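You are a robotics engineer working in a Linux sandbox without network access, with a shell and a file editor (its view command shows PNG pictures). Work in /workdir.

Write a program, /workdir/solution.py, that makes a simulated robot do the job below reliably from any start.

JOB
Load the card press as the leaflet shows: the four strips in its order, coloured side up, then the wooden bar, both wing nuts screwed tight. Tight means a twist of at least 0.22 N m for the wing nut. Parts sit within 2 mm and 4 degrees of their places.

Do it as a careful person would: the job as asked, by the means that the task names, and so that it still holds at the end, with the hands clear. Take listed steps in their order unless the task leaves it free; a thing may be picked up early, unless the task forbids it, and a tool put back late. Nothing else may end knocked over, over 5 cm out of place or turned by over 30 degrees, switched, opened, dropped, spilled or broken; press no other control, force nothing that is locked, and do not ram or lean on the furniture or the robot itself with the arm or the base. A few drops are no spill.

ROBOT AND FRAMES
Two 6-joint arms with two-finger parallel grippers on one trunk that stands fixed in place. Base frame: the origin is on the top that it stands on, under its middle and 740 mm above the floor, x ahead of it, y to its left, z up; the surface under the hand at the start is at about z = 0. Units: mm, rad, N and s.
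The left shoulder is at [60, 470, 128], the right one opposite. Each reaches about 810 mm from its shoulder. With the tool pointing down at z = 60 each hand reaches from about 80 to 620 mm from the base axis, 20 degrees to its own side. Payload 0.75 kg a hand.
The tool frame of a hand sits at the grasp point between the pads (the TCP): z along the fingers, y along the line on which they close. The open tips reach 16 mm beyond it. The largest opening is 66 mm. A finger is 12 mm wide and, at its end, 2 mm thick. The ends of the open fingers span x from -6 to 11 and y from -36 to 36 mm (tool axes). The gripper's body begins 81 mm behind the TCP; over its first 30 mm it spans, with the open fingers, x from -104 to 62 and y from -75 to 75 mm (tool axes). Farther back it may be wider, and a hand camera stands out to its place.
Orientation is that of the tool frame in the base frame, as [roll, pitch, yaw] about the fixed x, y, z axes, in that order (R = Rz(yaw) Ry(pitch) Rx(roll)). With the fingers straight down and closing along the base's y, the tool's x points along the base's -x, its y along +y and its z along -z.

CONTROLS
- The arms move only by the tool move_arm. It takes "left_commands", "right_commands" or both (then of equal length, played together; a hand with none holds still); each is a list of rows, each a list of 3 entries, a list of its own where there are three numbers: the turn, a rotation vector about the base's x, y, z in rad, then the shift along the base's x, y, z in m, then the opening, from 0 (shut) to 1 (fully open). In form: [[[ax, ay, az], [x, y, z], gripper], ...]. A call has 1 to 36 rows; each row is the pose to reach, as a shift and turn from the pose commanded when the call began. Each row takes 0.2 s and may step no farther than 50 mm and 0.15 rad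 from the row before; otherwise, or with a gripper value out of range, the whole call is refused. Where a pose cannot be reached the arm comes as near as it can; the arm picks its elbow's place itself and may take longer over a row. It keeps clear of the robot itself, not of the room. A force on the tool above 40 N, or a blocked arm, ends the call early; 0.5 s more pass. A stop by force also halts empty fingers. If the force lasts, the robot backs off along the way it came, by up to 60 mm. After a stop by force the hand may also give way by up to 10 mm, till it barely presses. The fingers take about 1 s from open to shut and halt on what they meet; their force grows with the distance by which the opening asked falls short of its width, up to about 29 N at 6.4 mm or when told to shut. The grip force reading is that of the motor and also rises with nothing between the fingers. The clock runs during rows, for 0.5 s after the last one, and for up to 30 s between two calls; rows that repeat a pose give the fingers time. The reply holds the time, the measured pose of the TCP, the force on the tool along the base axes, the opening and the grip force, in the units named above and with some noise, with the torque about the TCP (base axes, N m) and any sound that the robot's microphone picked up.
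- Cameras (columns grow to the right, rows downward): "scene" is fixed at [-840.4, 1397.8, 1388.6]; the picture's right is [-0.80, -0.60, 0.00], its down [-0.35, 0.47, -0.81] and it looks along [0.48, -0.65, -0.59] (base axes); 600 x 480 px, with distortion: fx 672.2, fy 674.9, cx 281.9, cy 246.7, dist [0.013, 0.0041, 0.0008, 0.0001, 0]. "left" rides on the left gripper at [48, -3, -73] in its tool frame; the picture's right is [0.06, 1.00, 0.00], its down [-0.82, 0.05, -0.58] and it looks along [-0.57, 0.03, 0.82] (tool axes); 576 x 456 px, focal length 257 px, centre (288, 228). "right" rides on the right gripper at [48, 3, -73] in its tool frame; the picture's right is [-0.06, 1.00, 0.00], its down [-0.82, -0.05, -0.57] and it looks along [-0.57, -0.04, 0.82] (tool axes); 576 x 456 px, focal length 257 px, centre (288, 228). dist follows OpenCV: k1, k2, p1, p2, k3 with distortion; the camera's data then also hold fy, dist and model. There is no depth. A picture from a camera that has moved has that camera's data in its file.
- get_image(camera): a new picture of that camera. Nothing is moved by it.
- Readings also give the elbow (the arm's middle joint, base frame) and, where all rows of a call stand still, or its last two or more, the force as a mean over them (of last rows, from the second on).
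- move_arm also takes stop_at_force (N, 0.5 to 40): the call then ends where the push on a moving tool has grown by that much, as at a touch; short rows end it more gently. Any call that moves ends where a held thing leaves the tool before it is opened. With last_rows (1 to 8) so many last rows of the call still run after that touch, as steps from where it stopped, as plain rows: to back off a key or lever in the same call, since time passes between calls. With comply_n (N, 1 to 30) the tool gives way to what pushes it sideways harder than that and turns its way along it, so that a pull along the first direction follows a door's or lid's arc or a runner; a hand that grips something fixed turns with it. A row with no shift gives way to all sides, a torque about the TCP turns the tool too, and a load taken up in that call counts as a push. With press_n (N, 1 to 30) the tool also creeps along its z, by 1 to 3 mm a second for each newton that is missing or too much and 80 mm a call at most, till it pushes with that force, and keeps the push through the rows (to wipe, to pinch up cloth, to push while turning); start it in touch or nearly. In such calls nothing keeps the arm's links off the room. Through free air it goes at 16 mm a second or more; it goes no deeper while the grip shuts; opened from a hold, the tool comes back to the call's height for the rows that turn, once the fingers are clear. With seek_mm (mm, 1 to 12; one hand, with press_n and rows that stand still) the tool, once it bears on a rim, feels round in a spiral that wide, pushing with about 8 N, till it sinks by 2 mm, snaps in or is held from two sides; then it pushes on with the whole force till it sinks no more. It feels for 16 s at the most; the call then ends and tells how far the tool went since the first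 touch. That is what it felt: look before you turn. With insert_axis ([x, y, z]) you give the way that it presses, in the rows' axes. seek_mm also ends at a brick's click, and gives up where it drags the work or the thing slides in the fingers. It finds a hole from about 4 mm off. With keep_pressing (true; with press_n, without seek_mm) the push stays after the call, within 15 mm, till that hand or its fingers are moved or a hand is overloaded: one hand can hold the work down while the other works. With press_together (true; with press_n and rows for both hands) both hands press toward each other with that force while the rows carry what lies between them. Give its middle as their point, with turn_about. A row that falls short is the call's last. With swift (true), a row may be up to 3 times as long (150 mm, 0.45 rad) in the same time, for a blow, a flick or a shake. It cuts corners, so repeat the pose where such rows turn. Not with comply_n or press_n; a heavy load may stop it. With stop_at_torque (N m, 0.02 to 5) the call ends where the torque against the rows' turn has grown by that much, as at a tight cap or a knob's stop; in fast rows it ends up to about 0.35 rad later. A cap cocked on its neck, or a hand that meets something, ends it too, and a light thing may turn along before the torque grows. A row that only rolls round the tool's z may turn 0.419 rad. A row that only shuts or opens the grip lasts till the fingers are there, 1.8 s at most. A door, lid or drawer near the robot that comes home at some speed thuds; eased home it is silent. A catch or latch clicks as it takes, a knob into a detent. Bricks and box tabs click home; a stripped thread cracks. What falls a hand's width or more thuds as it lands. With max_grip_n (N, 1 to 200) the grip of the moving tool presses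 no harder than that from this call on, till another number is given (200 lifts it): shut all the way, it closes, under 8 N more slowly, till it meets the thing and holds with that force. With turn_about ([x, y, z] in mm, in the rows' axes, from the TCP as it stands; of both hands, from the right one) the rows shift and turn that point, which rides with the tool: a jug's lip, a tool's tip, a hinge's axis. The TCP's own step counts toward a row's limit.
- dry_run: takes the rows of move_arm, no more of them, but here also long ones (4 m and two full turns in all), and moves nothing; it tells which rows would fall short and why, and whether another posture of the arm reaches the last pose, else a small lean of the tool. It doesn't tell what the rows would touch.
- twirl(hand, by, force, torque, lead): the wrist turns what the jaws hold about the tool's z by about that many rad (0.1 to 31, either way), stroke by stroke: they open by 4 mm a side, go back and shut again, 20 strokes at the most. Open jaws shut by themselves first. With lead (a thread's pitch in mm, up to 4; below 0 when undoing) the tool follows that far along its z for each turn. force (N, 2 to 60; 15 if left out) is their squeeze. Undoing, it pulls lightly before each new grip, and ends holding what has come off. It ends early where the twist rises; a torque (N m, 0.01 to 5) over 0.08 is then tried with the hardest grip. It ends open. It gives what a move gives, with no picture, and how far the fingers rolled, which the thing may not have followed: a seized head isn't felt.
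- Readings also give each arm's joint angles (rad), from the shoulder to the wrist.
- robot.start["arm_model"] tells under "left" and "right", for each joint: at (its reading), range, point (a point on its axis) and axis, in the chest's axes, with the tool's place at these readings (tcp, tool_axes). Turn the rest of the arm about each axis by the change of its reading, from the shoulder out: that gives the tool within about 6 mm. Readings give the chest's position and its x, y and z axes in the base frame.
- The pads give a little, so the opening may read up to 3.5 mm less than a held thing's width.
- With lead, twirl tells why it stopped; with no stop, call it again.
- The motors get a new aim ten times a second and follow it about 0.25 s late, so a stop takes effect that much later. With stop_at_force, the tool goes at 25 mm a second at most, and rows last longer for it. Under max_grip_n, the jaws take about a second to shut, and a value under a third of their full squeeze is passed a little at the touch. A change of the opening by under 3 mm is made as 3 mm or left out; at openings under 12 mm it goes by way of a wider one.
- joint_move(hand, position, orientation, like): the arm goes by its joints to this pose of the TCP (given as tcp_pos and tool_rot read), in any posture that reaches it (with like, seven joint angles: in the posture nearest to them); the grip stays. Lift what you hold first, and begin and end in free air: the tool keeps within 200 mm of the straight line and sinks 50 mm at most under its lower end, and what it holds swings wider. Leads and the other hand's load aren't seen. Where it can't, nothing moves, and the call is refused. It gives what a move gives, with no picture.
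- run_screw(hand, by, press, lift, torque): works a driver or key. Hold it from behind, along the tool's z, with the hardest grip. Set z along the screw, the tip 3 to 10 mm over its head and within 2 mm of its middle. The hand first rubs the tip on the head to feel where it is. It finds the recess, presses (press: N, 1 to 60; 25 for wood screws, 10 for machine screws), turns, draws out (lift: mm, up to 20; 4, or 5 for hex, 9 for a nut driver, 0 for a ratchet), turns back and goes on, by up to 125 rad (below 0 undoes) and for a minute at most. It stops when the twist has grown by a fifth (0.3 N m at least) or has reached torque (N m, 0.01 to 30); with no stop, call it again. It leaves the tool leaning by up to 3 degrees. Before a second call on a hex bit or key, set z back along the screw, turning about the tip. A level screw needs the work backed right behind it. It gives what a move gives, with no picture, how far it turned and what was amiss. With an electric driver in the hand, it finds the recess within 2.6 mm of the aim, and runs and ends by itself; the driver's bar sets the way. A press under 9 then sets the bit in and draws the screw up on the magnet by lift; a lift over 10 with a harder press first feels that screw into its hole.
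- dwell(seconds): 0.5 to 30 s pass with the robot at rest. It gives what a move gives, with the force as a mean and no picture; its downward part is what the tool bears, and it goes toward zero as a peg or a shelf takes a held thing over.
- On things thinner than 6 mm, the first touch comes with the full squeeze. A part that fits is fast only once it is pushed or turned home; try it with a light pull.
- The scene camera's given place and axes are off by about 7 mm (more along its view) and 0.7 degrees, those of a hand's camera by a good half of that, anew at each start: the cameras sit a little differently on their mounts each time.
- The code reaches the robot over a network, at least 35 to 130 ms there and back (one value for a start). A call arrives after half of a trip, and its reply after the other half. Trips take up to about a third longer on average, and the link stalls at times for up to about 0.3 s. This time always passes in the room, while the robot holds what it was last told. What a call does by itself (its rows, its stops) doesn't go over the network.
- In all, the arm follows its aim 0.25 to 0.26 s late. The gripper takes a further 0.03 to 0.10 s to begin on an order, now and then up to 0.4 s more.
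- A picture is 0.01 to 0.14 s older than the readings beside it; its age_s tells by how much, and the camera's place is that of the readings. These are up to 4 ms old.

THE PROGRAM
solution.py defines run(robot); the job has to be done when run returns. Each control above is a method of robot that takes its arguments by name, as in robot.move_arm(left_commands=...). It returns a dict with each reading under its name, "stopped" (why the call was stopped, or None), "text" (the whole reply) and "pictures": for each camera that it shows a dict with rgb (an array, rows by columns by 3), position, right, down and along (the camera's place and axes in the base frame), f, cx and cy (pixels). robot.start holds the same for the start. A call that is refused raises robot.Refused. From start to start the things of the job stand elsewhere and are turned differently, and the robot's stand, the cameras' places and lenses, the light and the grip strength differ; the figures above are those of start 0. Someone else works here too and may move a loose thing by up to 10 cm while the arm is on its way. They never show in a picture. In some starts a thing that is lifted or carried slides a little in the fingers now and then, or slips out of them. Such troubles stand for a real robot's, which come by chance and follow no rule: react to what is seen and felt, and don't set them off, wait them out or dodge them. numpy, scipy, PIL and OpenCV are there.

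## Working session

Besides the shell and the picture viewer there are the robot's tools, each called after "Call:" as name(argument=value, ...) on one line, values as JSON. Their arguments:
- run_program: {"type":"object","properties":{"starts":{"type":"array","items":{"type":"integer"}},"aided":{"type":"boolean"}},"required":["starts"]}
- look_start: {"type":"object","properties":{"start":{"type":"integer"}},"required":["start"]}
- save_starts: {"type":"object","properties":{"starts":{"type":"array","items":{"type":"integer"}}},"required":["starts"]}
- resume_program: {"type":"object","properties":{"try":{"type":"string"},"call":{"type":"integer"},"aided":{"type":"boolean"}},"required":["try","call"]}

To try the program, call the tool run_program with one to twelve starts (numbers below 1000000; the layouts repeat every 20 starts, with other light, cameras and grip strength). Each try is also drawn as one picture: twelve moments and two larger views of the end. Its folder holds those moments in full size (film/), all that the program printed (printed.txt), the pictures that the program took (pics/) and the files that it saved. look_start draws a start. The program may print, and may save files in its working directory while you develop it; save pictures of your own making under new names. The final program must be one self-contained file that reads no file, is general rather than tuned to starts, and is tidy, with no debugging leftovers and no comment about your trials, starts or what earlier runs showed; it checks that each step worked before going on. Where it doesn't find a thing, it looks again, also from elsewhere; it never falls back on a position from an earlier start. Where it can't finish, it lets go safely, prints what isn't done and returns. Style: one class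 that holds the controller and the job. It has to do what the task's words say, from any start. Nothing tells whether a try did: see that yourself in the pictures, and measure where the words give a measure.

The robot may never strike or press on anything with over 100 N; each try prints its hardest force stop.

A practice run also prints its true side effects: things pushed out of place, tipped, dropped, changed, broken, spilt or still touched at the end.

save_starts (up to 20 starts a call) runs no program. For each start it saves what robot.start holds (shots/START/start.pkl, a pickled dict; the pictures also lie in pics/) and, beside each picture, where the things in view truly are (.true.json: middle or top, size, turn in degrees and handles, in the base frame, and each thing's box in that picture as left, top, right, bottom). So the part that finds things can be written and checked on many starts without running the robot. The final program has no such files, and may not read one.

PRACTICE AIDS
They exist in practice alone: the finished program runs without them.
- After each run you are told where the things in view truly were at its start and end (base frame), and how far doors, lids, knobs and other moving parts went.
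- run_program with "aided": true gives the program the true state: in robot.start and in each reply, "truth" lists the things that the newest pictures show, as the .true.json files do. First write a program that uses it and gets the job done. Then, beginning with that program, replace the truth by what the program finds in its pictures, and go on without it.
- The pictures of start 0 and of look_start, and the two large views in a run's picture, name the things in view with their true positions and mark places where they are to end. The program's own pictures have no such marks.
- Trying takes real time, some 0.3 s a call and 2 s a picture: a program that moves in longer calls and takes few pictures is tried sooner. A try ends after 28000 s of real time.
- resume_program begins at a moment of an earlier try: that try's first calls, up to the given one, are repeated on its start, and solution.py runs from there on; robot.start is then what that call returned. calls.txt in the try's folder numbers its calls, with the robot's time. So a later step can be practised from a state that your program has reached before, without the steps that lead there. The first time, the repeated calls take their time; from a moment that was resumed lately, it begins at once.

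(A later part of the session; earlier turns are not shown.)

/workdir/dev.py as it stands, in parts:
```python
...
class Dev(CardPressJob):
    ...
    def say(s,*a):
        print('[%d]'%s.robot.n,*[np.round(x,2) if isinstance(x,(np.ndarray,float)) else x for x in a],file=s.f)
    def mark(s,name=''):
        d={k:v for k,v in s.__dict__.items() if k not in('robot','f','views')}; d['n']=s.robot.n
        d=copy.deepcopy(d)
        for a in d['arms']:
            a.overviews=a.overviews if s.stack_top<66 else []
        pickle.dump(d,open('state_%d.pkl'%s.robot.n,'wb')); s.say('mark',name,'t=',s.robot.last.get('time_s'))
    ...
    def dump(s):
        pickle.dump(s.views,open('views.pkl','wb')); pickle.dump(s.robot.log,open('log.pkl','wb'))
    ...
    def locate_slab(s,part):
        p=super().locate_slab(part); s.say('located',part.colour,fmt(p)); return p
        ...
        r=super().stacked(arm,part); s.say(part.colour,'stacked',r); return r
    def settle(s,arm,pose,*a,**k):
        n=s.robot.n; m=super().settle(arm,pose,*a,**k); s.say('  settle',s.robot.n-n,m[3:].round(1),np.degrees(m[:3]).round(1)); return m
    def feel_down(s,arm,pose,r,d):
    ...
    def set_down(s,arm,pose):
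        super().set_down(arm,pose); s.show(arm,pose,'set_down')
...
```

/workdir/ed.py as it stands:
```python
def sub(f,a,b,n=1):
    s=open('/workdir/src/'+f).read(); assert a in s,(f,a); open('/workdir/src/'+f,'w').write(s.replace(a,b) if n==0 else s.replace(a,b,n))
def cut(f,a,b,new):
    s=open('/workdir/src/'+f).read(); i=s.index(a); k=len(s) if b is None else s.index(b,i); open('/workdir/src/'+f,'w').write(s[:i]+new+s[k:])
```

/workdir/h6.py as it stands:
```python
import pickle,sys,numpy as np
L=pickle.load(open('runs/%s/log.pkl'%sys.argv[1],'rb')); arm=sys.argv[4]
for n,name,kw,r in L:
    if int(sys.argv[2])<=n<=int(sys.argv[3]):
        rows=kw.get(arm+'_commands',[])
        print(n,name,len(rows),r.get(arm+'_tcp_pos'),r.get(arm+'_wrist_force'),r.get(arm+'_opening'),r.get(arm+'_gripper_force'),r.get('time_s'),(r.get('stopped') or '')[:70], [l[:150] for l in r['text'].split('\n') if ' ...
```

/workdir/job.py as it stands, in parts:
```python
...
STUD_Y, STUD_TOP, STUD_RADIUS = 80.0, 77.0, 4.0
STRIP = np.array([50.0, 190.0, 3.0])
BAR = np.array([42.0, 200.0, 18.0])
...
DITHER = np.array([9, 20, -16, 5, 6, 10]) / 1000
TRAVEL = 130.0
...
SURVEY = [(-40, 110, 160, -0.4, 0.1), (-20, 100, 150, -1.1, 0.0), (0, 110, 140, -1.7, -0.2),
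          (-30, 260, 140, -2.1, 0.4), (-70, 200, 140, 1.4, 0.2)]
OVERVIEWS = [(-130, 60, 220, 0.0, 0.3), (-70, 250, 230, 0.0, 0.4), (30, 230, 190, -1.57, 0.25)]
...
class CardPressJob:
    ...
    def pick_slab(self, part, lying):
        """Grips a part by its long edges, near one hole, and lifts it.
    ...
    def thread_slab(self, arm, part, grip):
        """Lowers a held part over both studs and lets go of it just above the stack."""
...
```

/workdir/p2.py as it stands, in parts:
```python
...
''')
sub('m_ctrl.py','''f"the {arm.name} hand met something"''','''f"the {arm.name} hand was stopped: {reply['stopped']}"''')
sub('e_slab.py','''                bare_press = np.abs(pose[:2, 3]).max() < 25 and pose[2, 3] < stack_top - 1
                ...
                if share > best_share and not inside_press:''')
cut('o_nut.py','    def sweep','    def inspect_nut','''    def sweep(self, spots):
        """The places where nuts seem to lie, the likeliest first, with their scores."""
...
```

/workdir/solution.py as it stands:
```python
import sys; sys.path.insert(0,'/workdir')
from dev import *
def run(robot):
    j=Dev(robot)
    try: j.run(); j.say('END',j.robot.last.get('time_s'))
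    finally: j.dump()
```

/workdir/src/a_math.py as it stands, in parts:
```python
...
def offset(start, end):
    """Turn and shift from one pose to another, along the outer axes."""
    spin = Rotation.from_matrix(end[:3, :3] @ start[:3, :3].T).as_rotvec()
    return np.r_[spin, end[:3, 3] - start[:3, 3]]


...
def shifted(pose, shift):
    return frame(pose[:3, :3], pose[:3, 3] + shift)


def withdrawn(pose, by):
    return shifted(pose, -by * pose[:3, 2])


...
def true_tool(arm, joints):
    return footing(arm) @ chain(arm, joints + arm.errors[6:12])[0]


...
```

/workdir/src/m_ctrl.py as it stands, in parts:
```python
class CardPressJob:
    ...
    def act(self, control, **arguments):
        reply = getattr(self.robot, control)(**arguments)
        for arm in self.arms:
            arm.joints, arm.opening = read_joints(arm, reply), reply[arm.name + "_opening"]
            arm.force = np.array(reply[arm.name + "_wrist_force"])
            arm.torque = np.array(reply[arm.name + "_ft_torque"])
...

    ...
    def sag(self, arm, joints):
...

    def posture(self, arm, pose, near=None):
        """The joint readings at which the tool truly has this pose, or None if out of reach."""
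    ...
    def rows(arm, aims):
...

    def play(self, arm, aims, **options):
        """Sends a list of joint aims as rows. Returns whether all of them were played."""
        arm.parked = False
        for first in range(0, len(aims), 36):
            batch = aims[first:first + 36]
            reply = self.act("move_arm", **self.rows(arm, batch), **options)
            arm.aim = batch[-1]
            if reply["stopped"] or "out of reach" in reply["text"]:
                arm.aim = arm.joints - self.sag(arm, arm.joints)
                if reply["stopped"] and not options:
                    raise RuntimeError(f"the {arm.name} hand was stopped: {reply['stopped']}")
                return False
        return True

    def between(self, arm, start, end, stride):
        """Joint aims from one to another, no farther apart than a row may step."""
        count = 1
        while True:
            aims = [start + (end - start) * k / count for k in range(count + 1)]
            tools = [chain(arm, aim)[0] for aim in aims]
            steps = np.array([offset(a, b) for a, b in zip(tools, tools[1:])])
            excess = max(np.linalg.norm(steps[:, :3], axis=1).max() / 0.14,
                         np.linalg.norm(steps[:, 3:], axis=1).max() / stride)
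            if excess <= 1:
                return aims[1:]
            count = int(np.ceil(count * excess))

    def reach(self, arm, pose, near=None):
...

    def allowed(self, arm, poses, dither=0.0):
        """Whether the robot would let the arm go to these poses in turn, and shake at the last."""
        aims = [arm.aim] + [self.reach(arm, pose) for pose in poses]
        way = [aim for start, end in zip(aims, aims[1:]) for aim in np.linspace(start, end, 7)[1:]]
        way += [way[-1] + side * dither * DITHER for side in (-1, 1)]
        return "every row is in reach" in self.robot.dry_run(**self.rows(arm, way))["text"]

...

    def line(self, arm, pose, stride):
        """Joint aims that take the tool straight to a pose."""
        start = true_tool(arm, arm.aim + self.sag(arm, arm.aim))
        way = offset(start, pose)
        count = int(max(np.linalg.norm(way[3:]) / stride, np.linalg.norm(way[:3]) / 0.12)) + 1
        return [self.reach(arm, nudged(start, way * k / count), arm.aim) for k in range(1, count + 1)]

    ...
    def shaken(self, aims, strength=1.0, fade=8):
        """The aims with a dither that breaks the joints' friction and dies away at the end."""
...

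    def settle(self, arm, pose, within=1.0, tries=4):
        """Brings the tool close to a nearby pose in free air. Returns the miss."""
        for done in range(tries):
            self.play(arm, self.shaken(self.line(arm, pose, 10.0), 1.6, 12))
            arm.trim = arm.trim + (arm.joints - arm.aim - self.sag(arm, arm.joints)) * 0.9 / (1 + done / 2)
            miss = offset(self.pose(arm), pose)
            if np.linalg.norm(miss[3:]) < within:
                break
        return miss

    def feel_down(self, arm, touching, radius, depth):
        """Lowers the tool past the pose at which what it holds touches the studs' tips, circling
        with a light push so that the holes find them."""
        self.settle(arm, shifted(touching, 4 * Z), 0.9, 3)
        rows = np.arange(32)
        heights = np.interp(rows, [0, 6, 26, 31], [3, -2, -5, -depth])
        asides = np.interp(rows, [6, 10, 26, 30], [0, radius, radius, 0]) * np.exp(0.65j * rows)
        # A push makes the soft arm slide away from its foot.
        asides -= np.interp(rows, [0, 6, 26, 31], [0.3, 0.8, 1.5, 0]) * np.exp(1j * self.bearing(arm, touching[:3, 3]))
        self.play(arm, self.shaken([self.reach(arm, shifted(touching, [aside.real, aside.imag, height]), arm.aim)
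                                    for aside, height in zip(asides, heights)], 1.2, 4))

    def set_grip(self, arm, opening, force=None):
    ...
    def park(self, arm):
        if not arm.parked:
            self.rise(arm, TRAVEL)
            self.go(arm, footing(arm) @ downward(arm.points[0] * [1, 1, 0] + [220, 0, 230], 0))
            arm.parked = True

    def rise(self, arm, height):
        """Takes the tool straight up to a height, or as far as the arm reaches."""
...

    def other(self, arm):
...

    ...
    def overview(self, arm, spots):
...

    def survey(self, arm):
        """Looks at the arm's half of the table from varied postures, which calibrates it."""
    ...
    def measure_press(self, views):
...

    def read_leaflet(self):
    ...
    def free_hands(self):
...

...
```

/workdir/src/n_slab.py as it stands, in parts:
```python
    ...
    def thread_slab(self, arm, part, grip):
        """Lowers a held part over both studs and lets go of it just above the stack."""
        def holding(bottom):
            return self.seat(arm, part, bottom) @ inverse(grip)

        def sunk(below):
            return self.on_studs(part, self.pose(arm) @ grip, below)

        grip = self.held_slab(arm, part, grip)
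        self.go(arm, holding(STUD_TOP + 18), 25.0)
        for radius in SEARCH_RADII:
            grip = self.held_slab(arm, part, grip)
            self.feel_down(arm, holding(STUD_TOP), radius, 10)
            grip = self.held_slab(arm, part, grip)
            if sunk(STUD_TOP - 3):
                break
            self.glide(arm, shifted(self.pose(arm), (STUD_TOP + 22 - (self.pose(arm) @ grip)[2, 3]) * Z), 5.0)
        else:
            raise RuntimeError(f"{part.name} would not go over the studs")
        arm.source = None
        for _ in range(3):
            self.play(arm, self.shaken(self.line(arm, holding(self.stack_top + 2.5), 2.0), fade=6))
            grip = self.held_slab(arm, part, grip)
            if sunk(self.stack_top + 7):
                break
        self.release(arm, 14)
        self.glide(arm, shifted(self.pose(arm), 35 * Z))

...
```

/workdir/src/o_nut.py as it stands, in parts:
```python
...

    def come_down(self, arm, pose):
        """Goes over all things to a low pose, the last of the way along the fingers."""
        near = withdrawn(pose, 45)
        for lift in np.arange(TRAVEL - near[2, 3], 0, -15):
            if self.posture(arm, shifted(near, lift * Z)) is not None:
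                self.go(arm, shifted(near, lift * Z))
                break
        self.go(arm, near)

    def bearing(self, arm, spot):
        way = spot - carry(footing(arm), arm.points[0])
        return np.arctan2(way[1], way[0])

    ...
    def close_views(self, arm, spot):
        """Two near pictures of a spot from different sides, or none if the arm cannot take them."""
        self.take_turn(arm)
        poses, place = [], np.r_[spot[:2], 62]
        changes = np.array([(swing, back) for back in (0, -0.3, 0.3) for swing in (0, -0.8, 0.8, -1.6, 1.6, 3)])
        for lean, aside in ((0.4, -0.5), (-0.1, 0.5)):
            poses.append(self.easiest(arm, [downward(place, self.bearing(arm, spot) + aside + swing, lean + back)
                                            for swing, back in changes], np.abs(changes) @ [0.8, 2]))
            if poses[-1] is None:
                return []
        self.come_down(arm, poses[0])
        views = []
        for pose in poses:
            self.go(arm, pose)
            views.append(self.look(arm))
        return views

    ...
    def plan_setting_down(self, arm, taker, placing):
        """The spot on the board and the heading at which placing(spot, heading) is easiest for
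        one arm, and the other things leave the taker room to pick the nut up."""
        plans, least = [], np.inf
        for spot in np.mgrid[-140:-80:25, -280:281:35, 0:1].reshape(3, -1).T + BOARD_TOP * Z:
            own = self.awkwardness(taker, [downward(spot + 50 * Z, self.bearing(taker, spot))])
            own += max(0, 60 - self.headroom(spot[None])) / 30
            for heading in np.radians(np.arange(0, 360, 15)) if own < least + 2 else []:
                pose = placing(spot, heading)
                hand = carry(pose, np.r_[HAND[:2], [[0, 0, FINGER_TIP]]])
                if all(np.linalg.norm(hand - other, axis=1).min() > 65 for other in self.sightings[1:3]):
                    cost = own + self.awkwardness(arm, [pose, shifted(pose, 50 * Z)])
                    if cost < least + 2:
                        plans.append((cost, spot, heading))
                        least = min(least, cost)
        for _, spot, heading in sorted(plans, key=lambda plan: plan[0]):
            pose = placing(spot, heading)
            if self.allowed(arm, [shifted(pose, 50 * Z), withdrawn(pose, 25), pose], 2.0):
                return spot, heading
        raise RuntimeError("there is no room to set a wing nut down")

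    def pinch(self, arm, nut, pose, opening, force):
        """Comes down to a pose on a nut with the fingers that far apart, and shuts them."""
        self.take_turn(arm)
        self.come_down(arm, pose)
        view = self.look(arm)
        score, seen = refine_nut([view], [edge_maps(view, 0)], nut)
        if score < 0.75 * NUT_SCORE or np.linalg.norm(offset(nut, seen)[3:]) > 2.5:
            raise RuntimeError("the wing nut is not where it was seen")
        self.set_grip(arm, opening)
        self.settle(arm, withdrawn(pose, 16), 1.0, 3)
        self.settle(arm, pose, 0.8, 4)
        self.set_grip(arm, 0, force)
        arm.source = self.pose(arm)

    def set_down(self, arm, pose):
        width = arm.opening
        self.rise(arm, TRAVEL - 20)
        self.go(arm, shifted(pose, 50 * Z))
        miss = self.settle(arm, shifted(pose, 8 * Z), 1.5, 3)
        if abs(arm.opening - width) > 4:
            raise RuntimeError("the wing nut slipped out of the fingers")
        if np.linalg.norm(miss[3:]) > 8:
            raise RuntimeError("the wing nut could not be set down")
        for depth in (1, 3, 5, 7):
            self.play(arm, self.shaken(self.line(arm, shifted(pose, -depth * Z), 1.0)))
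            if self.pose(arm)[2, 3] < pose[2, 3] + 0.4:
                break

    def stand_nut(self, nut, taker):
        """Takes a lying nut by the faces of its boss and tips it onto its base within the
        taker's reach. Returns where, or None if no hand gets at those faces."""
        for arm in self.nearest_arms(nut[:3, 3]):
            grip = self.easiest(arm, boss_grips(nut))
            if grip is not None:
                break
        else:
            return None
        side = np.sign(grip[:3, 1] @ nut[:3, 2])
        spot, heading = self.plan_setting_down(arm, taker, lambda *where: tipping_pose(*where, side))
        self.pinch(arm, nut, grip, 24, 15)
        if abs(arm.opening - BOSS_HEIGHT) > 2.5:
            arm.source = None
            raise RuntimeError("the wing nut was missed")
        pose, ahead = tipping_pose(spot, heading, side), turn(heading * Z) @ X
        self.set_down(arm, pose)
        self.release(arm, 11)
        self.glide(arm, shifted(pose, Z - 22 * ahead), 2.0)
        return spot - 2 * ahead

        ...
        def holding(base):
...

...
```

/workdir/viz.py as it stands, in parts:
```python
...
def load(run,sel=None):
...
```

```bash
cd /workdir; python3 - <<'E'
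import pickle,numpy as np
np.set_printoptions(suppress=True,precision=1,linewidth=200)
for s in range(20,30):
    V=pickle.load(open('runs/028_start%d/views.pkl'%s,'rb')); seq=[]
    for v in V:
        for t in v.truth or []:
            if t['name']=='card press':
                c=(tuple(t['centre'][:2]),t['yaw'])
                if not seq or seq[-1][1]!=c: seq.append((v.n,c))
    print(s,seq[:6])
    L=pickle.load(open('runs/028_start%d/log.pkl'%s,'rb'))
    F=[(round(np.linalg.norm(r[a+'_wrist_force'])),n) for n,name,kw,r in L if name=='move_arm' for a in('left','right') if a+'_commands' in kw and len(kw[a+'_commands'])>12]
    print('   ',np.percentile([f for f,n in F],[50,90,97]),sorted(F)[::-1][:9])
E
sed -n 40,134p src/b_grid.py
```

```text
20 [(5, ((339.0, -5.0), -90.0)), (520, ((339.0, -4.0), -90.0))]
    [2. 4. 5.] [(6, 485), (6, 359), (6, 240), (6, 21), (6, 14), (5, 532), (5, 513), (5, 476), (5, 339)]
21 [(5, ((389.0, 45.0), -90.0)), (463, ((357.0, 219.0), -92.0)), (1059, ((364.0, 179.0), -92.0))]
    [2. 4. 7.] [(22, 1043), (21, 1042), (20, 1071), (18, 1041), (18, 1036), (16, 444), (15, 1035), (13, 1070), (13, 1031)]
22 [(5, ((339.0, 95.0), -90.0)), (691, ((339.0, 96.0), -90.0))]
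    [2. 4. 6.] [(8, 432), (7, 684), (7, 232), (7, 230), (7, 33), (6, 529), (6, 466), (6, 430), (6, 424)]
23 [(5, ((339.0, -5.0), -90.0)), (399, ((339.0, -4.0), -90.0)), (656, ((339.0, -5.0), -90.0)), (716, ((339.0, -4.0), -90.0)), (946, ((339.0, -3.0), -90.0)), (1019, ((340.0, -3.0), -90.0))]
    [ 2.   5.  17.6] [(34, 419), (33, 767), (32, 448), (30, 768), (25, 769), (24, 508), (24, 392), (22, 507), (20, 418)]
24 [(5, ((389.0, 45.0), -90.0)), (522, ((389.0, 46.0), -90.0))]
    [2. 4. 5.] [(8, 309), (7, 33), (6, 349), (5, 426), (5, 363), (5, 361), (5, 220), (5, 177), (5, 145)]
25 [(5, ((339.0, -5.0), -90.0))]
    [2. 4. 5.] [(7, 494), (6, 489), (6, 466), (6, 370), (6, 330), (6, 14), (5, 569), (5, 495), (5, 455)]
26 [(5, ((239.0, -5.0), -90.0)), (373, ((260.0, 24.0), -88.0))]
    [1. 3. 4.] [(6, 400), (5, 932), (5, 607), (5, 399), (4, 925), (4, 861), (4, 853), (4, 769), (4, 697)]
27 [(5, ((339.0, -5.0), -90.0)), (417, ((339.0, -4.0), -90.0))]
    [2. 4. 5.] [(6, 381), (5, 374), (5, 342), (5, 247), (5, 186), (5, 171), (5, 143), (5, 64), (5, 37)]
28 [(5, ((239.0, -5.0), -90.0))]
    [2. 3. 4.] [(7, 103), (6, 596), (5, 300), (5, 195), (4, 595), (4, 565), (4, 496), (4, 411), (4, 407)]
29 [(5, ((339.0, -5.0), -90.0))]
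    [2. 4. 5.] [(15, 264), (6, 255), (5, 201), (5, 97), (5, 70), (5, 65), (5, 21), (4, 290), (4, 270)]
    bend = -(gxx * nx * nx + 2 * gxy * nx * ny + gyy * ny * ny)
    aside = (gx * nx + gy * ny) / np.maximum(bend, 1e-9)
    soft = cv2.GaussianBlur(view.rgb, (0, 0), 2).astype(np.float32)
    ground = ((soft[..., 0] - soft[..., 2] < 0.22 * soft.mean(2)) & (soft.mean(2) > 45)
              & (np.ptp(soft, axis=2) < 0.45 * soft.max(2)))
    found = ((np.abs(aside) * np.maximum(np.abs(nx), np.abs(ny)) <= 0.5) & (bend > 0.005)
             & (cv2.erode(ground.astype(np.uint8), np.ones((5, 5))) > 0)
             & (np.hypot(cos2, sin2) > 0.6 * size)
             & (cv2.GaussianBlur(np.hypot(gx, gy), (0, 0), 1.5) < 0.02 + bend))
    found[:3] = found[-3:] = found[:, :3] = found[:, -3:] = False
    _, labels, stats, _ = cv2.connectedComponentsWithStats(found.astype(np.uint8))
    found &= stats[labels, cv2.CC_STAT_AREA] >= 6
    rows, columns = np.nonzero(found)
    return (np.c_[columns + (aside * nx)[found], rows + (aside * ny)[found]],
            np.c_[ny[found], -nx[found]])


def grid_family(rays, directions, rotation):
    """For each mark, the axis that is constant along its line: 0 for x, 1 for y."""
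    along = np.c_[directions, np.zeros(len(rays))] @ rotation.T
    along -= rays * along[:, 2:] / np.minimum(rays[:, 2:], -1e-3)
    return (np.abs(along[:, 0]) > np.abs(along[:, 1])).astype(int)


def rough_on_grid(view, pixels, directions):
    """The camera's pose from the grid alone, up to whole cells."""
    rotation, place = view.pose[:3, :3], view.pose[:3, 3]
    local = sight(view, pixels)
    steep = unit(local @ rotation.T)[:, 2] < -0.4
    pixels, directions, local = pixels[steep], directions[steep], local[steep]
    drawn = np.zeros(view.rgb.shape[:2], np.uint8)
    drawn[tuple(np.round(pixels[:, ::-1]).astype(int).T)] = 255
    lines = cv2.HoughLinesP(drawn, 1, np.pi / 360, 22, minLineLength=35, maxLineGap=8)
    if lines is None:
        return view.pose
    lines = lines.reshape(-1, 2, 2).astype(float)
    normals = unit(np.cross(sight(view, lines[:, 0]), sight(view, lines[:, 1])))
    lengths = np.linalg.norm(lines[:, 0] - lines[:, 1], axis=1)
    for width in (0.1, 0.1, 0.06, 0.04, 0.03, 0.02, 0.015, 0.015):
        turned = normals @ rotation.T
        axes = np.eye(3)[np.abs(turned[:, :2]).argmin(1)]
        miss, slope = (turned * axes).sum(1), np.cross(turned, axes)
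        weights = (lengths / 50) ** 2 / (1 + (miss / width) ** 2) ** 2
        rotation = turn(-np.linalg.solve(slope.T @ (slope * weights[:, None]) + 0.05 * np.eye(3),
                                         slope.T @ (weights * miss))) @ rotation
    rays = local @ rotation.T
    family = grid_family(rays, directions, rotation)
    across = rays[np.arange(len(rays)), family] / -rays[:, 2]
    heights = place[2] - BOARD_TOP + np.arange(-20, 20, 0.5)
    waves = np.array([np.exp(2j * np.pi / GRID * heights[:, None] * across[family == axis]).sum(1)
                      for axis in (0, 1)])
    best = np.abs(waves).sum(0).argmax()
    spot = GRID / 2 - np.angle(waves[:, best]) * GRID / (2 * np.pi)
    spot += np.round((place[:2] - spot) / GRID) * GRID
    return frame(rotation, np.r_[spot, heights[best] + BOARD_TOP])


def fit_on_grid(view, pixels, directions, start, doubt):
    """Refines a camera pose on the grid's lines.

    Returns the pose, what the picture alone tells of it (an inverse covariance), and
    whether the lines agree with it."""
    local, each = sight(view, pixels), np.arange(len(pixels))
    pose, prior = start, np.linalg.inv(doubt)
    for step in range(14):
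        rotation, place = pose[:3, :3], pose[:3, 3]
        rays = local @ rotation.T
        family = grid_family(rays, directions, rotation)
        spots = place + rays * (BOARD_TOP - place[2]) / np.minimum(rays[:, 2:], -1e-3)
        spots[each, family] = np.floor(spots[each, family] / GRID) * GRID + GRID / 2
        lines = np.eye(3)[1 - family]
        normals = np.cross(lines, spots - place)
        seen = normals @ rotation
        scale = view.focal / np.hypot(seen[:, 0], seen[:, 1])
        miss = (seen * local).sum(1) * scale
        slope = np.c_[np.cross(rays, normals), np.cross(lines, rays)] * scale[:, None]
        gap = GRID * np.abs(slope[each, 3 + family])
        usable = ((rays[:, 2] < -0.25) & (gap > 5) & on_board(spots, -8)
                  & (np.abs((seen[:, :2] * directions).sum(1)) * scale < 0.2 * view.focal)
                  & ((np.abs(spots[:, 0]) > 52) | (np.abs(spots[:, 1]) > 127)))
        width = np.sqrt(((slope @ doubt) * slope).sum(1) * 0.4 ** step + 0.3 ** 2)
        weights = 0.1 * usable * (width < 0.3 * gap) / (1 + (miss / (2 * width)) ** 2) ** 2 / width ** 2
        told = slope.T @ (slope * weights[:, None])
        pose = nudged(pose, -np.linalg.solve(told + prior,
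                                             slope.T @ (weights * miss) + prior @ offset(start, pose)))
    good = usable & (np.abs(miss) < 0.6)
    agrees = good.sum() > 0.7 * usable.sum() and np.bincount(family[good], minlength=2).min() > 60
    return pose, told, agrees


def on_board(points, margin=0.0):
    x, y = points[..., 0], points[..., 1]
    return ((x > BOARD_X[0] - margin) & (x < BOARD_X[1] + margin)
            & (y > BOARD_Y[0] - margin) & (y < BOARD_Y[1] + margin))
```

```bash
cd /workdir; cat > e1.py <<'E'
from ed import *
cut('m_ctrl.py','    def play(self','    def between(','''    def play(self, arm, aims, **options):
        """Sends a list of joint aims as rows. Returns whether all of them were played."""
        arm.parked = False
        for first in range(0, len(aims), 36):
            batch = aims[first:first + 36]
            reply = self.act("move_arm", **self.rows(arm, batch), **options)
            arm.aim, stop = batch[-1], reply["stopped"]
            if stop:
                arm.aim = arm.joints
                if "left the tool" in stop:
                    arm.source = None
                if "torque grew" not in stop:
                    raise RuntimeError(f"the {arm.name} hand was {stop}")
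                return False
            if "out of reach" in reply["text"]:
                arm.aim = arm.joints - self.sag(arm, arm.joints)
                return False
        return True

''')
cut('m_ctrl.py','    def allowed(self','    def line(','''    def way(self, arm, start, pose):
        """Joint aims from one to a pose: by the joints, but never under the straight line."""
        aims = [start] + self.between(arm, start, self.reach(arm, pose), 40.0)
        tools = [true_tool(arm, aim + self.sag(arm, aim)) for aim in aims]
        for k, height in enumerate(np.linspace(tools[0][2, 3], tools[-1][2, 3], len(aims))):
            dip = height - tools[k][2, 3]
            lifted = self.posture(arm, shifted(tools[k], dip * Z), aims[k]) if dip > 1 else None
            if lifted is not None:
                aims[k] = lifted - self.sag(arm, lifted)
        return aims[1:]

    def over(self, arm, pose):
        """The pose lifted above all things, or as far as the arm reaches."""
        for lift in np.arange(TRAVEL - pose[2, 3], 0, -10):
            if self.posture(arm, shifted(pose, lift * Z)) is not None:
                return shifted(pose, lift * Z)
        return pose

    def allowed(self, arm, poses, dither=0.0):
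        """Whether the robot would let the arm come down to these poses in turn, and shake at the last."""
        self.park(self.other(arm))
        aims = [arm.aim]
        for pose in [self.over(arm, poses[0])] + poses:
            way = self.way(arm, aims[-1], pose)
            aims += way[::-(len(way) // 7 + 1)][::-1]
        aims += [aims[-1] + side * dither * DITHER for side in (-1, 1)]
        return "every row is in reach" in self.robot.dry_run(**self.rows(arm, aims[1:]))["text"]

    def go(self, arm, *poses):
        """Goes through free air to one pose after another, and eases in to each."""
        aims = [arm.aim]
        for pose in poses:
            for aim in self.way(arm, aims[-1], pose):
                aims += self.between(arm, aims[-1], aim, 48.0)
            aims[-1:] = [0.25 * aims[-2] + 0.75 * aims[-1], aims[-1], aims[-1]]
        self.play(arm, aims[1:])

    def come_down(self, arm, pose):
        """Goes over all things to a low pose."""
        self.rise(arm, TRAVEL)
        self.go(arm, self.over(arm, pose), pose)

''')
cut('m_ctrl.py','    def settle(self','    def feel_down(','''    def settle(self, arm, pose, within=1.0, tries=4):
        """Brings the tool close to a nearby pose in free air."""
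        for done in range(tries):
            self.play(arm, self.shaken(self.line(arm, pose, 10.0), 1.6, 12))
            miss = np.linalg.norm(offset(self.pose(arm), pose)[3:])
            if miss > 5 and np.linalg.norm(arm.force) > 11:
                raise RuntimeError(f"something is in the {arm.name} hand's way")
            lag = arm.joints - arm.aim - self.sag(arm, arm.joints)
            arm.trim = np.clip(arm.trim + lag * 0.9 / (1 + done / 2), -0.04, 0.04)
            if miss < within:
                break

    def touch_down(self, arm, pose):
        """Lowers the tool from just over a pose till it bears on something, and takes the push off."""
        for depth in (4, 8):
            self.play(arm, self.shaken(self.line(arm, shifted(pose, -depth * Z), 1.0)))
            height = self.pose(arm)[2, 3] - pose[2, 3]
            if height > 2 - depth:
                break
        self.play(arm, self.shaken(self.line(arm, shifted(pose, (height - 0.7) * Z), 1.0)))

''')
cut('o_nut.py','    def come_down(self','    def bearing(','')
sub('o_nut.py','self.come_down(arm, poses[0])','self.come_down(arm, withdrawn(poses[0], 45))')
sub('o_nut.py','self.come_down(arm, pose)','self.come_down(arm, withdrawn(pose, 45))')
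cut('o_nut.py','    def set_down(self','    def stand_nut(','''    def set_down(self, arm, pose):
        width = arm.opening
        self.come_down(arm, shifted(pose, 40 * Z))
        self.settle(arm, shifted(pose, 8 * Z), 1.5, 3)
        if abs(arm.opening - width) > 4:
            raise RuntimeError("the wing nut slipped out of the fingers")
        self.touch_down(arm, pose)

''')
sub('o_nut.py','[shifted(pose, 50 * Z), withdrawn(pose, 25), pose], 2.0','[shifted(pose, 40 * Z), withdrawn(pose, 25), pose], 2.0')
sub('n_slab.py','self.go(arm, holding(STUD_TOP + 18), 25.0)','self.go(arm, holding(STUD_TOP + 18))')
sub('m_ctrl.py','''            self.rise(arm, TRAVEL)
            self.go(arm, shifted(arm.source, 60 * Z))
''','''            self.come_down(arm, shifted(arm.source, 60 * Z))
''')
E
python3 e1.py && ./build.sh; sed -i 's/    def settle(s,arm,pose,\*a,\*\*k):/    def settle(s,arm,pose,*a,**k):/; s/n=s.robot.n; m=super().settle(arm,pose,\*a,\*\*k); s.say/n=s.robot.n; super().settle(arm,pose,*a,**k); m=offset(s.pose(arm),pose); s.say/' dev.py; grep -n "super().settle" dev.py; cat fake.py | head -60; cat shots/0/pics/000_scene.true.json | head -c 1500
```

```text
73:        n=s.robot.n; super().settle(arm,pose,*a,**k); m=offset(s.pose(arm),pose); s.say('  settle',s.robot.n-n,m[3:].round(1),np.degrees(m[:3]).round(1)); return m
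from dev import *
import pickle
def fake(start):
    st=pickle.load(open('/workdir/shots/%d/start.pkl'%start,'rb'))
    import json
    tr={}
    for f in glob.glob('/workdir/shots/%d/pics/*.true.json'%start):
        t=json.load(open(f))
        for e in (t if isinstance(t,list) else t.get('things',t)): tr[(e['name'],tuple(e['centre']))]=e
    tr=list(tr.values())
    j=CardPressJob(SimpleNamespace(start=st))
    P=np.array([e['centre'] for e in tr if e['name']=='card press'][0])*[1,1,0]
    for a in j.arms: a.errors[3:6]=-P
    return j,P,tr
{"time_s": 0.0, "things": [{"name": "card strip", "centre": [324.0, -245.0, 20.0], "size": [190.0, 50.0, 3.0], "yaw": -90.0, "tilt": 0, "foot_top_z": [18.0, 21.0], "box": [270, 204, 312, 233]}, {"name": "card strip", "centre": [414.0, 235.0, 20.0], "size": [190.0, 50.0, 3.0], "yaw": -90.0, "tilt": 0, "foot_top_z": [18.0, 21.0], "box": [155, 259, 204, 295]}, {"name": "card strip", "centre": [324.0, 235.0, 20.0], "size": [190.0, 50.0, 3.0], "yaw": -90.0, "tilt": 0, "foot_top_z": [18.0, 21.0], "box": [176, 271, 228, 306]}, {"name": "card strip", "centre": [414.0, -245.0, 20.0], "size": [190.0, 50.0, 3.0], "yaw": -90.0, "tilt": 0, "foot_top_z": [18.0, 21.0], "box": [251, 196, 292, 225]}, {"name": "press bar", "centre": [152.0, 257.0, 16.0], "size": [200.0, 42.0, 18.0], "yaw": -162.0, "tilt": 4, "foot_top_z": [0.0, 32.0], "box": [221, 301, 273, 329]}, {"name": "wing nut", "centre": [235.0, 77.0, 16.0], "size": [41.0, 16.0, 20.0], "yaw": 24.0, "tilt": 90, "foot_top_z": [8.0, 24.0], "box": [250, 271, 262, 277]}, {"name": "card press", "centre": [339.0, -5.0, 43.0], "size": [230.0, 80.0, 69.0], "yaw": -90.0, "tilt": 0, "foot_top_z": [8.0, 77.0], "box": [220, 224, 276, 272]}, {"name": "press board", "centre": [319.0, -5.0, 9.0], "size": [700.0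, 300.0, 18.0], "yaw": -90.0, "tilt": 0, "foot_top_z": [0.0, 18.0], "box": [145, 196, 344, 322]}, {"name": "leaflet", "centre": [590.0, 19.0, 133.0], "size": [420.0, 193.0, 265.0], "yaw": -91.0, "tilt": 0, "foot_top_z": [0.0, 265.0], "box": [122,
```

```bash
cd /workdir; python3 h6.py 028_start20 172 178 left | cut -c1-150; python3 h6.py 028_start29 176 182 left | cut -c1-150; python3 h6.py 028_start21 113 117 left | cut -c1-150;  python3 h6.py 028_start25 243 247 right | cut -c1-150; python3 h6.py 028_start22 178 182 left | cut -c1-150
```

```text
172 move_arm 13 [116.5, 241.3, 27.8] [-0.6, -0.9, -0.6] 63.5 0.1 366.9  []
173 move_arm 3 [115.9, 241.3, 27.9] [-0.8, -0.8, 2.6] 41.3 21.7 368.9  []
174 move_arm 5 [117.9, 245.2, 108.2] [0.5, -0.1, -2.9] 41.3 22.1 370.4  []
175 get_image 0 None None None None None  []
176 move_arm 16 [188.8, 127.4, 134.4] [-0.6, 2.0, -1.7] 13.8 0.0 372.7 stopped in row 7 (left hand): the held thing left the tool; the comman ['heard:
177 move_arm 8 [117.8, 237.9, 90.3] [1.7, -2.3, 0.6] 0.0 0.1 374.9  []
178 move_arm 17 [113.4, 240.2, 47.4] [-0.4, -0.9, -0.4] 0.0 0.1 378.8  []
176 get_image 0 None None None None None  []
177 move_arm 15 [94.8, 244.1, 25.1] [0.6, -0.9, 0.0] 63.6 0.0 375.4  []
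178 move_arm 3 [94.7, 244.0, 25.1] [-0.2, -2.2, -0.7] 41.3 23.7 377.4  []
179 move_arm 5 [96.6, 244.0, 105.7] [0.3, -0.2, -1.4] 39.0 0.1 378.9  []
180 get_image 0 None None None None None  []
181 move_arm 2 [97.4, 243.6, 110.0] [0.0, -0.6, -1.0] 0.0 25.3 380.1 stopped in row 1 (left hand): the held thing left the tool; the comman []
182 move_arm 3 [97.3, 243.6, 110.2] [-0.5, -0.3, 1.0] 16.0 0.0 381.5  []
113 move_arm 13 [375.0, 324.8, 33.6] [0.1, 1.0, -0.8] 63.6 0.2 243.2  []
114 move_arm 3 [374.6, 324.7, 33.7] [-1.1, -0.5, -0.4] 49.6 7.2 245.5  []
115 move_arm 5 [373.8, 323.8, 108.5] [0.3, -0.2, -1.3] 34.8 0.1 247.4 stopped in row 5 (left hand): the held thing left the tool; the comman []
116 move_arm 2 [371.7, 324.4, 125.2] [-0.2, 0.4, -1.6] 17.6 0.0 248.5  []
117 move_arm 3 [375.2, 324.0, 97.3] [1.1, -0.2, 1.1] 0.0 7.7 249.7  []
243 move_arm 3 [80.5, -279.0, 23.3] [-0.7, 2.2, 0.3] 8.8 16.1 553.5  []
244 move_arm 5 [83.4, -281.4, 103.4] [-0.1, -0.7, -1.8] 8.8 15.7 555.2  []
245 move_arm 12 [213.4, -72.1, 75.9] [-0.5, -2.7, 0.2] 0.0 20.7 557.9 stopped in row 11 (right hand): the held thing left the tool; the comm []
246 move_arm 3 [213.2, -72.2, 75.7] [0.0, 0.2, -0.6] 16.1 0.1 559.5  []
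247 move_arm 4 [214.3, -75.3, 127.9] [1.0, 0.5, -1.6] 16.1 0.0 561.0  []
178 move_arm 13 [108.6, 264.4, 25.6] [-0.2, 0.2, 0.2] 63.3 0.1 409.7  []
179 move_arm 3 [108.3, 264.5, 25.6] [0.1, 0.3, 1.1] 41.4 22.1 411.7  []
180 move_arm 5 [110.1, 265.1, 103.6] [0.0, -0.8, -1.8] 16.8 0.0 413.1 stopped in row 5 (left hand): the held thing left the tool; the comman []
181 move_arm 3 [110.6, 266.9, 124.8] [-0.1, 0.8, -2.5] 0.0 26.2 414.2  []
182 move_arm 4 [108.9, 262.4, 88.0] [0.6, 0.4, 2.2] 0.0 25.4 415.6  []
```

```bash
cd /workdir; cat >> dev.py <<'E'

class DropDev(Dev):
    """lets go of things on purpose, to practise the recoveries"""
    drop=None
    def go(s,arm,*poses):
        if s.drop is not None and arm.source is not None:
            f,s.drop=s.drop,None
            aims=[arm.aim]
            for pose in poses:
                for aim in s.way(arm,aims[-1],pose): aims+=s.between(arm,aims[-1],aim,48.)
            aims=aims[1:]; k=min(int(f*len(aims)),len(aims)-1); aims=(aims+aims[-1:]*2)[:k+3]
            kw=s.rows(arm,aims); arm.grip=min(1,(arm.opening+9)/66)
            for r in kw[arm.name+'_commands'][k:]: r[2]=arm.grip
            s.act('move_arm',**kw); arm.aim=aims[-1]; arm.source=None; s.say('DROPPED at',f,s.pose(arm)[:3,3])
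            raise RuntimeError('forced drop')
        super().go(arm,*poses)
    def things(s,name):
        return [(np.array(t['centre'])-s.P,t['yaw'],t['tilt'],t['foot_top_z']) for t in s.robot.truth if name in t['name']]
E
cat > d1.py <<'E'
import sys; sys.path.insert(0,'/workdir')
from dev import *
def run(robot):
    j=DropDev(robot); rng=np.random.default_rng(int(abs(robot.start['left_tcp_pos'][0]*10)))
    try:
        j.measure_press([v for a in j.arms for v in j.survey(a)]); j.read_leaflet()
        parts=[SimpleNamespace(name=c,colour=c,size=STRIP,squeeze=9,sought=False) for c in rng.permutation(['red','white','blue','black'])[:3]]+[SimpleNamespace(name='bar',colour='wood',size=BAR,squeeze=25,sought=False)]
        poses=[j.locate_slab(p) for p in parts]
        for part,pose in zip(parts,poses):
            try:
                arm,grip=j.pick_slab(part,pose); j.drop=rng.uniform(0.1,0.9); j.thread_slab(arm,part,grip)
            except RuntimeError as e: j.say('TROUBLE',e)
            j.free_hands(); j.mark('dropped '+part.colour)
            for a in j.arms:
                if not a.parked:
                    for v in j.overview(a,[OVERVIEWS[0],OVERVIEWS[2],SURVEY[0],SURVEY[2]]): pass
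            for t in j.things('bar' if part.colour=='wood' else 'strip'):
                if t[2] or abs(abs(t[0][1])-240)>2: j.say('   ',*t)
    finally: j.dump()
E
cp d1.py solution.py
```

```text
(no output)
```

Call:
run_program(starts=[30,31,32,33,34,35], aided=true)

```text
start 30: the program ran to its end; ended at 272 s after 140 calls; force stops 0; side effects: none; picture: runs/029_start30/film.png
truly, at the start (base frame, mm): card strip middle [224.0, -245.0, 20.0], turned -90.0 degrees; card strip middle [314.0, 235.0, 20.0], turned -90.0 degrees; card strip middle [224.0, 235.0, 20.0], turned -90.0 degrees; card strip middle [314.0, -245.0, 20.0], turned -90.0 degrees; press bar middle [119.0, 253.0, 17.0], turned -79.0 degrees; wing nut middle [81.0, 122.0, 16.0], turned -2.0 degrees; wing nut middle [156.0, -368.0, 8.0], turned -166.0 degrees; leaflet middle [491.0, -2.0, 133.0], turned -91.0 degrees; card press middle [239.0, -5.0, 43.0], turned -90.0 degrees; press board middle [219.0, -5.0, 9.0], turned -90.0 degrees
truly, at the end (base frame, mm): card strip middle [240.0, -185.0, 25.0], turned -90.0 degrees; card strip middle [312.0, 238.0, 20.0], turned -90.0 degrees; card strip middle [224.0, 235.0, 20.0], turned -90.0 degrees; card strip middle [281.0, -49.0, 27.0], turned -90.0 degrees; press bar middle [106.0, 133.0, 20.0], turned -128.0 degrees; wing nut middle [67.0, 132.0, 15.0], turned -2.0 degrees; wing nut middle [156.0, -368.0, 8.0], turned -166.0 degrees; card press middle [239.0, -5.0, 43.0], turned -90.0 degrees; press board middle [219.0, -5.0, 9.0], turned -90.0 degrees; leaflet middle [491.0, -2.0, 133.0], turned -91.0 degrees

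start 31: the program ran to its end; ended at 303 s after 149 calls; force stops 0; side effects: none; picture: runs/029_start31/film.png
truly, at the start (base frame, mm): card strip middle [374.0, -195.0, 20.0], turned -90.0 degrees; card strip middle [464.0, 285.0, 20.0], turned -90.0 degrees; card strip middle [374.0, 285.0, 20.0], turned -90.0 degrees; card strip middle [464.0, -195.0, 20.0], turned -90.0 degrees; press bar middle [235.0, 309.0, 17.0], turned -74.0 degrees; wing nut middle [248.0, -188.0, 16.0], turned 144.0 degrees; wing nut middle [206.0, -327.0, 8.0], turned -170.0 degrees; card press middle [389.0, 45.0, 43.0], turned -90.0 degrees; press board middle [369.0, 45.0, 9.0], turned -90.0 degrees; leaflet middle [641.0, 55.0, 133.0], turned -88.0 degrees
truly, at the end (base frame, mm): card strip middle [423.0, -101.0, 24.0], turned -102.0 degrees; card strip middle [464.0, 285.0, 20.0], turned -90.0 degrees; card strip middle [404.0, 201.0, 47.0], turned -85.0 degrees; card strip middle [465.0, -143.0, 20.0], turned -95.0 degrees; press bar middle [235.0, 309.0, 17.0], turned -74.0 degrees; wing nut middle [250.0, -190.0, 16.0], turned 144.0 degrees; wing nut middle [206.0, -327.0, 8.0], turned -170.0 degrees; card press middle [389.0, 45.0, 43.0], turned -90.0 degrees; press board middle [369.0, 45.0, 9.0], turned -90.0 degrees; leaflet middle [641.0, 55.0, 133.0], turned -88.0 degrees

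start 32: the program ran to its end; ended at 286 s after 145 calls; force stops 0; side effects: none; picture: runs/029_start32/film.png
truly, at the start (base frame, mm): card strip middle [324.0, -245.0, 20.0], turned -90.0 degrees; card strip middle [414.0, 235.0, 20.0], turned -90.0 degrees; card strip middle [324.0, 235.0, 20.0], turned -90.0 degrees; card strip middle [414.0, -245.0, 20.0], turned -90.0 degrees; press bar middle [158.0, 207.0, 16.0], turned 29.0 degrees; wing nut middle [196.0, -138.0, 16.0], turned -71.0 degrees; wing nut middle [249.0, -331.0, 16.0], turned 150.0 degrees; card press middle [339.0, -5.0, 43.0], turned -90.0 degrees; press board middle [319.0, -5.0, 9.0], turned -90.0 degrees; leaflet middle [589.0, -17.0, 133.0], turned -91.0 degrees
truly, at the end (base frame, mm): card strip middle [370.0, -142.0, 28.0], turned -106.0 degrees; card strip middle [406.0, 138.0, 18.0], turned -90.0 degrees; card strip middle [161.0, 226.0, 9.0], turned 17.0 degrees; card strip middle [419.0, -158.0, 17.0], turned -95.0 degrees; press bar middle [219.0, 124.0, 17.0], turned 49.0 degrees; wing nut middle [197.0, -140.0, 16.0], turned -70.0 degrees; wing nut middle [251.0, -332.0, 16.0], turned 150.0 degrees; card press middle [339.0, -5.0, 43.0], turned -90.0 degrees; press board middle [319.0, -5.0, 9.0], turned -90.0 degrees; leaflet middle [589.0, -17.0, 133.0], turned -91.0 degrees

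start 33: the program ran to its end; ended at 273 s after 133 calls; force stops 0; side effects: none; picture: runs/029_start33/film.png
truly, at the start (base frame, mm): card strip middle [324.0, -145.0, 20.0], turned -90.0 degrees; card strip middle [414.0, 335.0, 20.0], turned -90.0 degrees; card strip middle [324.0, 335.0, 20.0], turned -90.0 degrees; card strip middle [414.0, -145.0, 20.0], turned -90.0 degrees; press bar middle [141.0, 278.0, 15.0], turned 8.0 degrees; wing nut middle [180.0, -80.0, 16.0], turned 151.0 degrees; wing nut middle [195.0, -251.0, 16.0], turned 62.0 degrees; card press middle [339.0, 95.0, 43.0], turned -90.0 degrees; press board middle [319.0, 95.0, 9.0], turned -90.0 degrees; leaflet middle [591.0, 101.0, 133.0], turned -88.0 degrees
truly, at the end (base frame, mm): card strip middle [383.0, 22.0, 24.0], turned -92.0 degrees; card strip middle [414.0, 335.0, 20.0], turned -90.0 degrees; card strip middle [344.0, 284.0, 25.0], turned -90.0 degrees; card strip middle [426.0, -127.0, 20.0], turned -97.0 degrees; press bar middle [141.0, 278.0, 15.0], turned 8.0 degrees; wing nut middle [182.0, -81.0, 16.0], turned 151.0 degrees; wing nut middle [196.0, -249.0, 16.0], turned 62.0 degrees; card press middle [339.0, 95.0, 43.0], turned -90.0 degrees; press board middle [319.0, 95.0, 9.0], turned -90.0 degrees; leaflet middle [591.0, 101.0, 133.0], turned -88.0 degrees

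start 34: the program ran to its end; ended at 240 s after 121 calls; force stops 0; side effects: none; picture: runs/029_start34/film.png
truly, at the start (base frame, mm): card strip middle [324.0, -195.0, 20.0], turned -90.0 degrees; card strip middle [414.0, 285.0, 20.0], turned -90.0 degrees; card strip middle [324.0, 285.0, 20.0], turned -90.0 degrees; card strip middle [414.0, -195.0, 20.0], turned -90.0 degrees; press bar middle [200.0, 289.0, 17.0], turned -66.0 degrees; wing nut middle [180.0, -112.0, 16.0], turned 122.0 degrees; wing nut middle [233.0, -330.0, 8.0], turned 139.0 degrees; card press middle [339.0, 45.0, 43.0], turned -90.0 degrees; press board middle [319.0, 45.0, 9.0], turned -90.0 degrees; leaflet middle [584.0, 22.0, 133.0], turned -90.0 degrees
truly, at the end (base frame, mm): card strip middle [382.0, -1.0, 24.0], turned -90.0 degrees; card strip middle [414.0, 285.0, 20.0], turned -90.0 degrees; card strip middle [324.0, 285.0, 20.0], turned -90.0 degrees; card strip middle [388.0, 10.0, 23.0], turned -90.0 degrees; press bar middle [200.0, 289.0, 17.0], turned -66.0 degrees; wing nut middle [181.0, -114.0, 16.0], turned 122.0 degrees; wing nut middle [233.0, -330.0, 8.0], turned 139.0 degrees; card press middle [339.0, 45.0, 43.0], turned -90.0 degrees; press board middle [319.0, 45.0, 9.0], turned -90.0 degrees; leaflet middle [584.0, 22.0, 133.0], turned -90.0 degrees

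start 35: the program ran to its end; ended at 265 s after 141 calls; force stops 0; side effects: none; picture: runs/029_start35/film.png
truly, at the start (base frame, mm): card strip middle [224.0, -245.0, 20.0], turned -90.0 degrees; card strip middle [314.0, 235.0, 20.0], turned -90.0 degrees; card strip middle [224.0, 235.0, 20.0], turned -90.0 degrees; card strip middle [314.0, -245.0, 20.0], turned -90.0 degrees; press bar middle [139.0, 235.0, 17.0], turned -90.0 degrees; wing nut middle [143.0, -5.0, 16.0], turned -79.0 degrees; wing nut middle [92.0, -276.0, 16.0], turned -3.0 degrees; leaflet middle [489.0, -5.0, 133.0], turned -90.0 degrees; card press middle [239.0, -5.0, 43.0], turned -90.0 degrees; press board middle [219.0, -5.0, 9.0], turned -90.0 degrees
truly, at the end (base frame, mm): card strip middle [243.0, -190.0, 25.0], turned -89.0 degrees; card strip middle [316.0, 182.0, 20.0], turned -90.0 degrees; card strip middle [251.0, 150.0, 48.0], turned -86.0 degrees; card strip middle [314.0, -245.0, 20.0], turned -90.0 degrees; press bar middle [147.0, 216.0, 17.0], turned -90.0 degrees; wing nut middle [143.0, -8.0, 16.0], turned -79.0 degrees; wing nut middle [95.0, -276.0, 16.0], turned -3.0 degrees; card press middle [239.0, -5.0, 43.0], turned -90.0 degrees; press board middle [219.0, -5.0, 9.0], turned -90.0 degrees; leaflet middle [489.0, -5.0, 133.0], turned -90.0 degrees
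```

```bash
cd /workdir; for s in 30 31 32 33 34 35; do echo == $s; grep -v "settle\|holes\|located\|forced" runs/029_start$s/dev.txt | cut -c1-150; done
```

```text
== 30
[63] DROPPED at 0.38 [  11.33 -111.34  121.02]
[65] mark dropped red t= 137.2
[73]     [   2. -179.   25.] -90.0 10 [8.0, 43.0]
[84] DROPPED at 0.7 [ -6.93 -43.82 105.9 ]
[86] mark dropped black t= 173.0
[95]     [   1. -179.   25.] -90.0 10 [8.0, 43.0]
[95]     [ 42. -44.  27.] -90.0 47 [8.0, 47.0]
[107] TEXT ['stopped in row 5 (left hand): the held thing left the tool; the commanded pose is now the measured one']
[107] TROUBLE the left hand was stopped in row 5 (left hand): the held thing left the tool; the commanded pose is now the measured one
[109] mark dropped white t= 218.8
[119]     [   1. -179.   25.] -90.0 10 [8.0, 43.0]
[119]     [ 73. 243.  20.] -90.0 0 [18.0, 21.0]
[119]     [ 42. -44.  27.] -90.0 47 [8.0, 47.0]
[131] TEXT ['heard: thud']
[131] DROPPED at 0.52 [-18.45  72.22 125.52]
[132] mark dropped wood t= 258.7
[140]     [-133.  138.   20.] -128.0 9 [8.0, 32.0]
== 31
[77] DROPPED at 0.51 [  7.31 -82.88 114.04]
[79] mark dropped red t= 182.1
[88]     [  31. -145.   28.] -105.0 16 [8.0, 49.0]
[100] DROPPED at 0.29 [  36.36 -115.36  112.74]
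[102] mark dropped black t= 221.8
[111]     [  34. -146.   24.] -102.0 36 [8.0, 40.0]
[111]     [  76. -188.   20.] -95.0 0 [18.0, 21.0]
[125] DROPPED at 0.45 [  4.82  78.87 113.55]
[127] mark dropped blue t= 269.6
[136]     [  34. -146.   24.] -102.0 36 [8.0, 40.0]
[136]     [ 15. 156.  47.] -85.0 23 [8.0, 87.0]
[136]     [  76. -188.   20.] -95.0 0 [18.0, 21.0]
[139] TROUBLE bar is not where it was seen
[141] mark dropped wood t= 289.5
[149]     [-154.  264.   17.] -74.0 0 [8.0, 26.0]
== 32
[65] DROPPED at 0.43 [ 33.58 -98.99 110.97]
[67] mark dropped black t= 146.4
[76]     [  71. -154.   18.] -90.0 3 [13.0, 24.0]
[87] DROPPED at 0.43 [  9.55 -75.49 111.79]
[89] mark dropped red t= 184.2
[98]     [  31. -137.   28.] -106.0 27 [8.0, 47.0]
[98]     [  80. -153.   17.] -95.0 5 [8.0, 27.0]
[112] DROPPED at 0.53 [ 19.44  75.96 111.5 ]
[114] mark dropped white t= 233.4
[123]     [  31. -137.   28.] -106.0 27 [8.0, 47.0]
[123]     [ 67. 143.  18.] -90.0 3 [12.0, 24.0]
[123]     [  80. -153.   17.] -95.0 5 [8.0, 27.0]
[134] TEXT ['heard: thud']
[134] DROPPED at 0.47 [-34.15  81.16 124.05]
[136] mark dropped wood t= 270.8
[145]     [-120.  129.   17.] 49.0 0 [8.0, 26.0]
== 33
[64] DROPPED at 0.38 [ 11.49 119.66 116.36]
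[66] mark dropped blue t= 150.0
[75]     [  5. 189.  25.] -90.0 9 [8.0, 41.0]
[87] DROPPED at 0.77 [ -2.53 -48.31 111.39]
[89] mark dropped red t= 195.1
[98]     [ 44. -73.  24.] -92.0 36 [8.0, 40.0]
[98]     [  5. 189.  25.] -90.0 9 [8.0, 41.0]
[109] DROPPED at 0.27 [  51.27 -148.79  115.93]
[111] mark dropped black t= 233.7
[120]     [ 44. -73.  24.] -92.0 36 [8.0, 40.0]
[120]     [  5. 189.  25.] -90.0 9 [8.0, 41.0]
[120]     [  87. -222.   20.] -97.0 0 [18.0, 21.0]
[124] TROUBLE bar is not where it was seen
[125] mark dropped wood t= 259.0
[133]     [-198.  183.   15.] 8.0 4 [0.0, 31.0]
== 34
[64] DROPPED at 0.89 [ -1.86 -39.21 109.74]
[66] mark dropped red t= 147.1
[74]     [ 43. -46.  24.] -90.0 36 [8.0, 40.0]
[85] DROPPED at 0.86 [ -4.64 -40.65 112.28]
[87] mark dropped black t= 184.6
[95]     [ 43. -46.  24.] -90.0 35 [8.0, 39.0]
[95]     [ 49. -35.  23.] -90.0 34 [8.0, 39.0]
[99] TROUBLE blue is not where it was seen
[101] mark dropped blue t= 208.6
[109]     [ 43. -46.  24.] -90.0 35 [8.0, 39.0]
[109]     [ 49. -35.  23.] -90.0 34 [8.0, 39.0]
[112] TROUBLE bar is not where it was seen
[113] mark dropped wood t= 226.0
[121]     [-139.  244.   17.] -66.0 0 [8.0, 26.0]
== 35
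[64] DROPPED at 0.55 [  5.9   77.83 115.01]
[66] mark dropped blue t= 134.0
[75]     [ 12. 155.  48.] -86.0 24 [8.0, 87.0]
[87] DROPPED at 0.32 [  15.23 -113.25  118.91]
[89] mark dropped red t= 175.3
[98]     [   4. -185.   25.] -89.0 9 [8.0, 42.0]
[98]     [ 12. 155.  48.] -86.0 24 [8.0, 87.0]
[110] DROPPED at 0.35 [ 54.67 133.63 118.  ]
[112] mark dropped white t= 216.3
[121]     [   4. -185.   25.] -89.0 9 [8.0, 42.0]
[121]     [ 77. 187.  20.] -90.0 0 [18.0, 21.0]
[121]     [ 12. 155.  48.] -86.0 24 [8.0, 87.0]
[132] TEXT ['heard: thud']
[132] DROPPED at 0.23 [-46.25 159.72 135.73]
[133] mark dropped wood t= 251.2
[141]     [-92. 221.  17.] -90.0 0 [8.0, 26.0]
```

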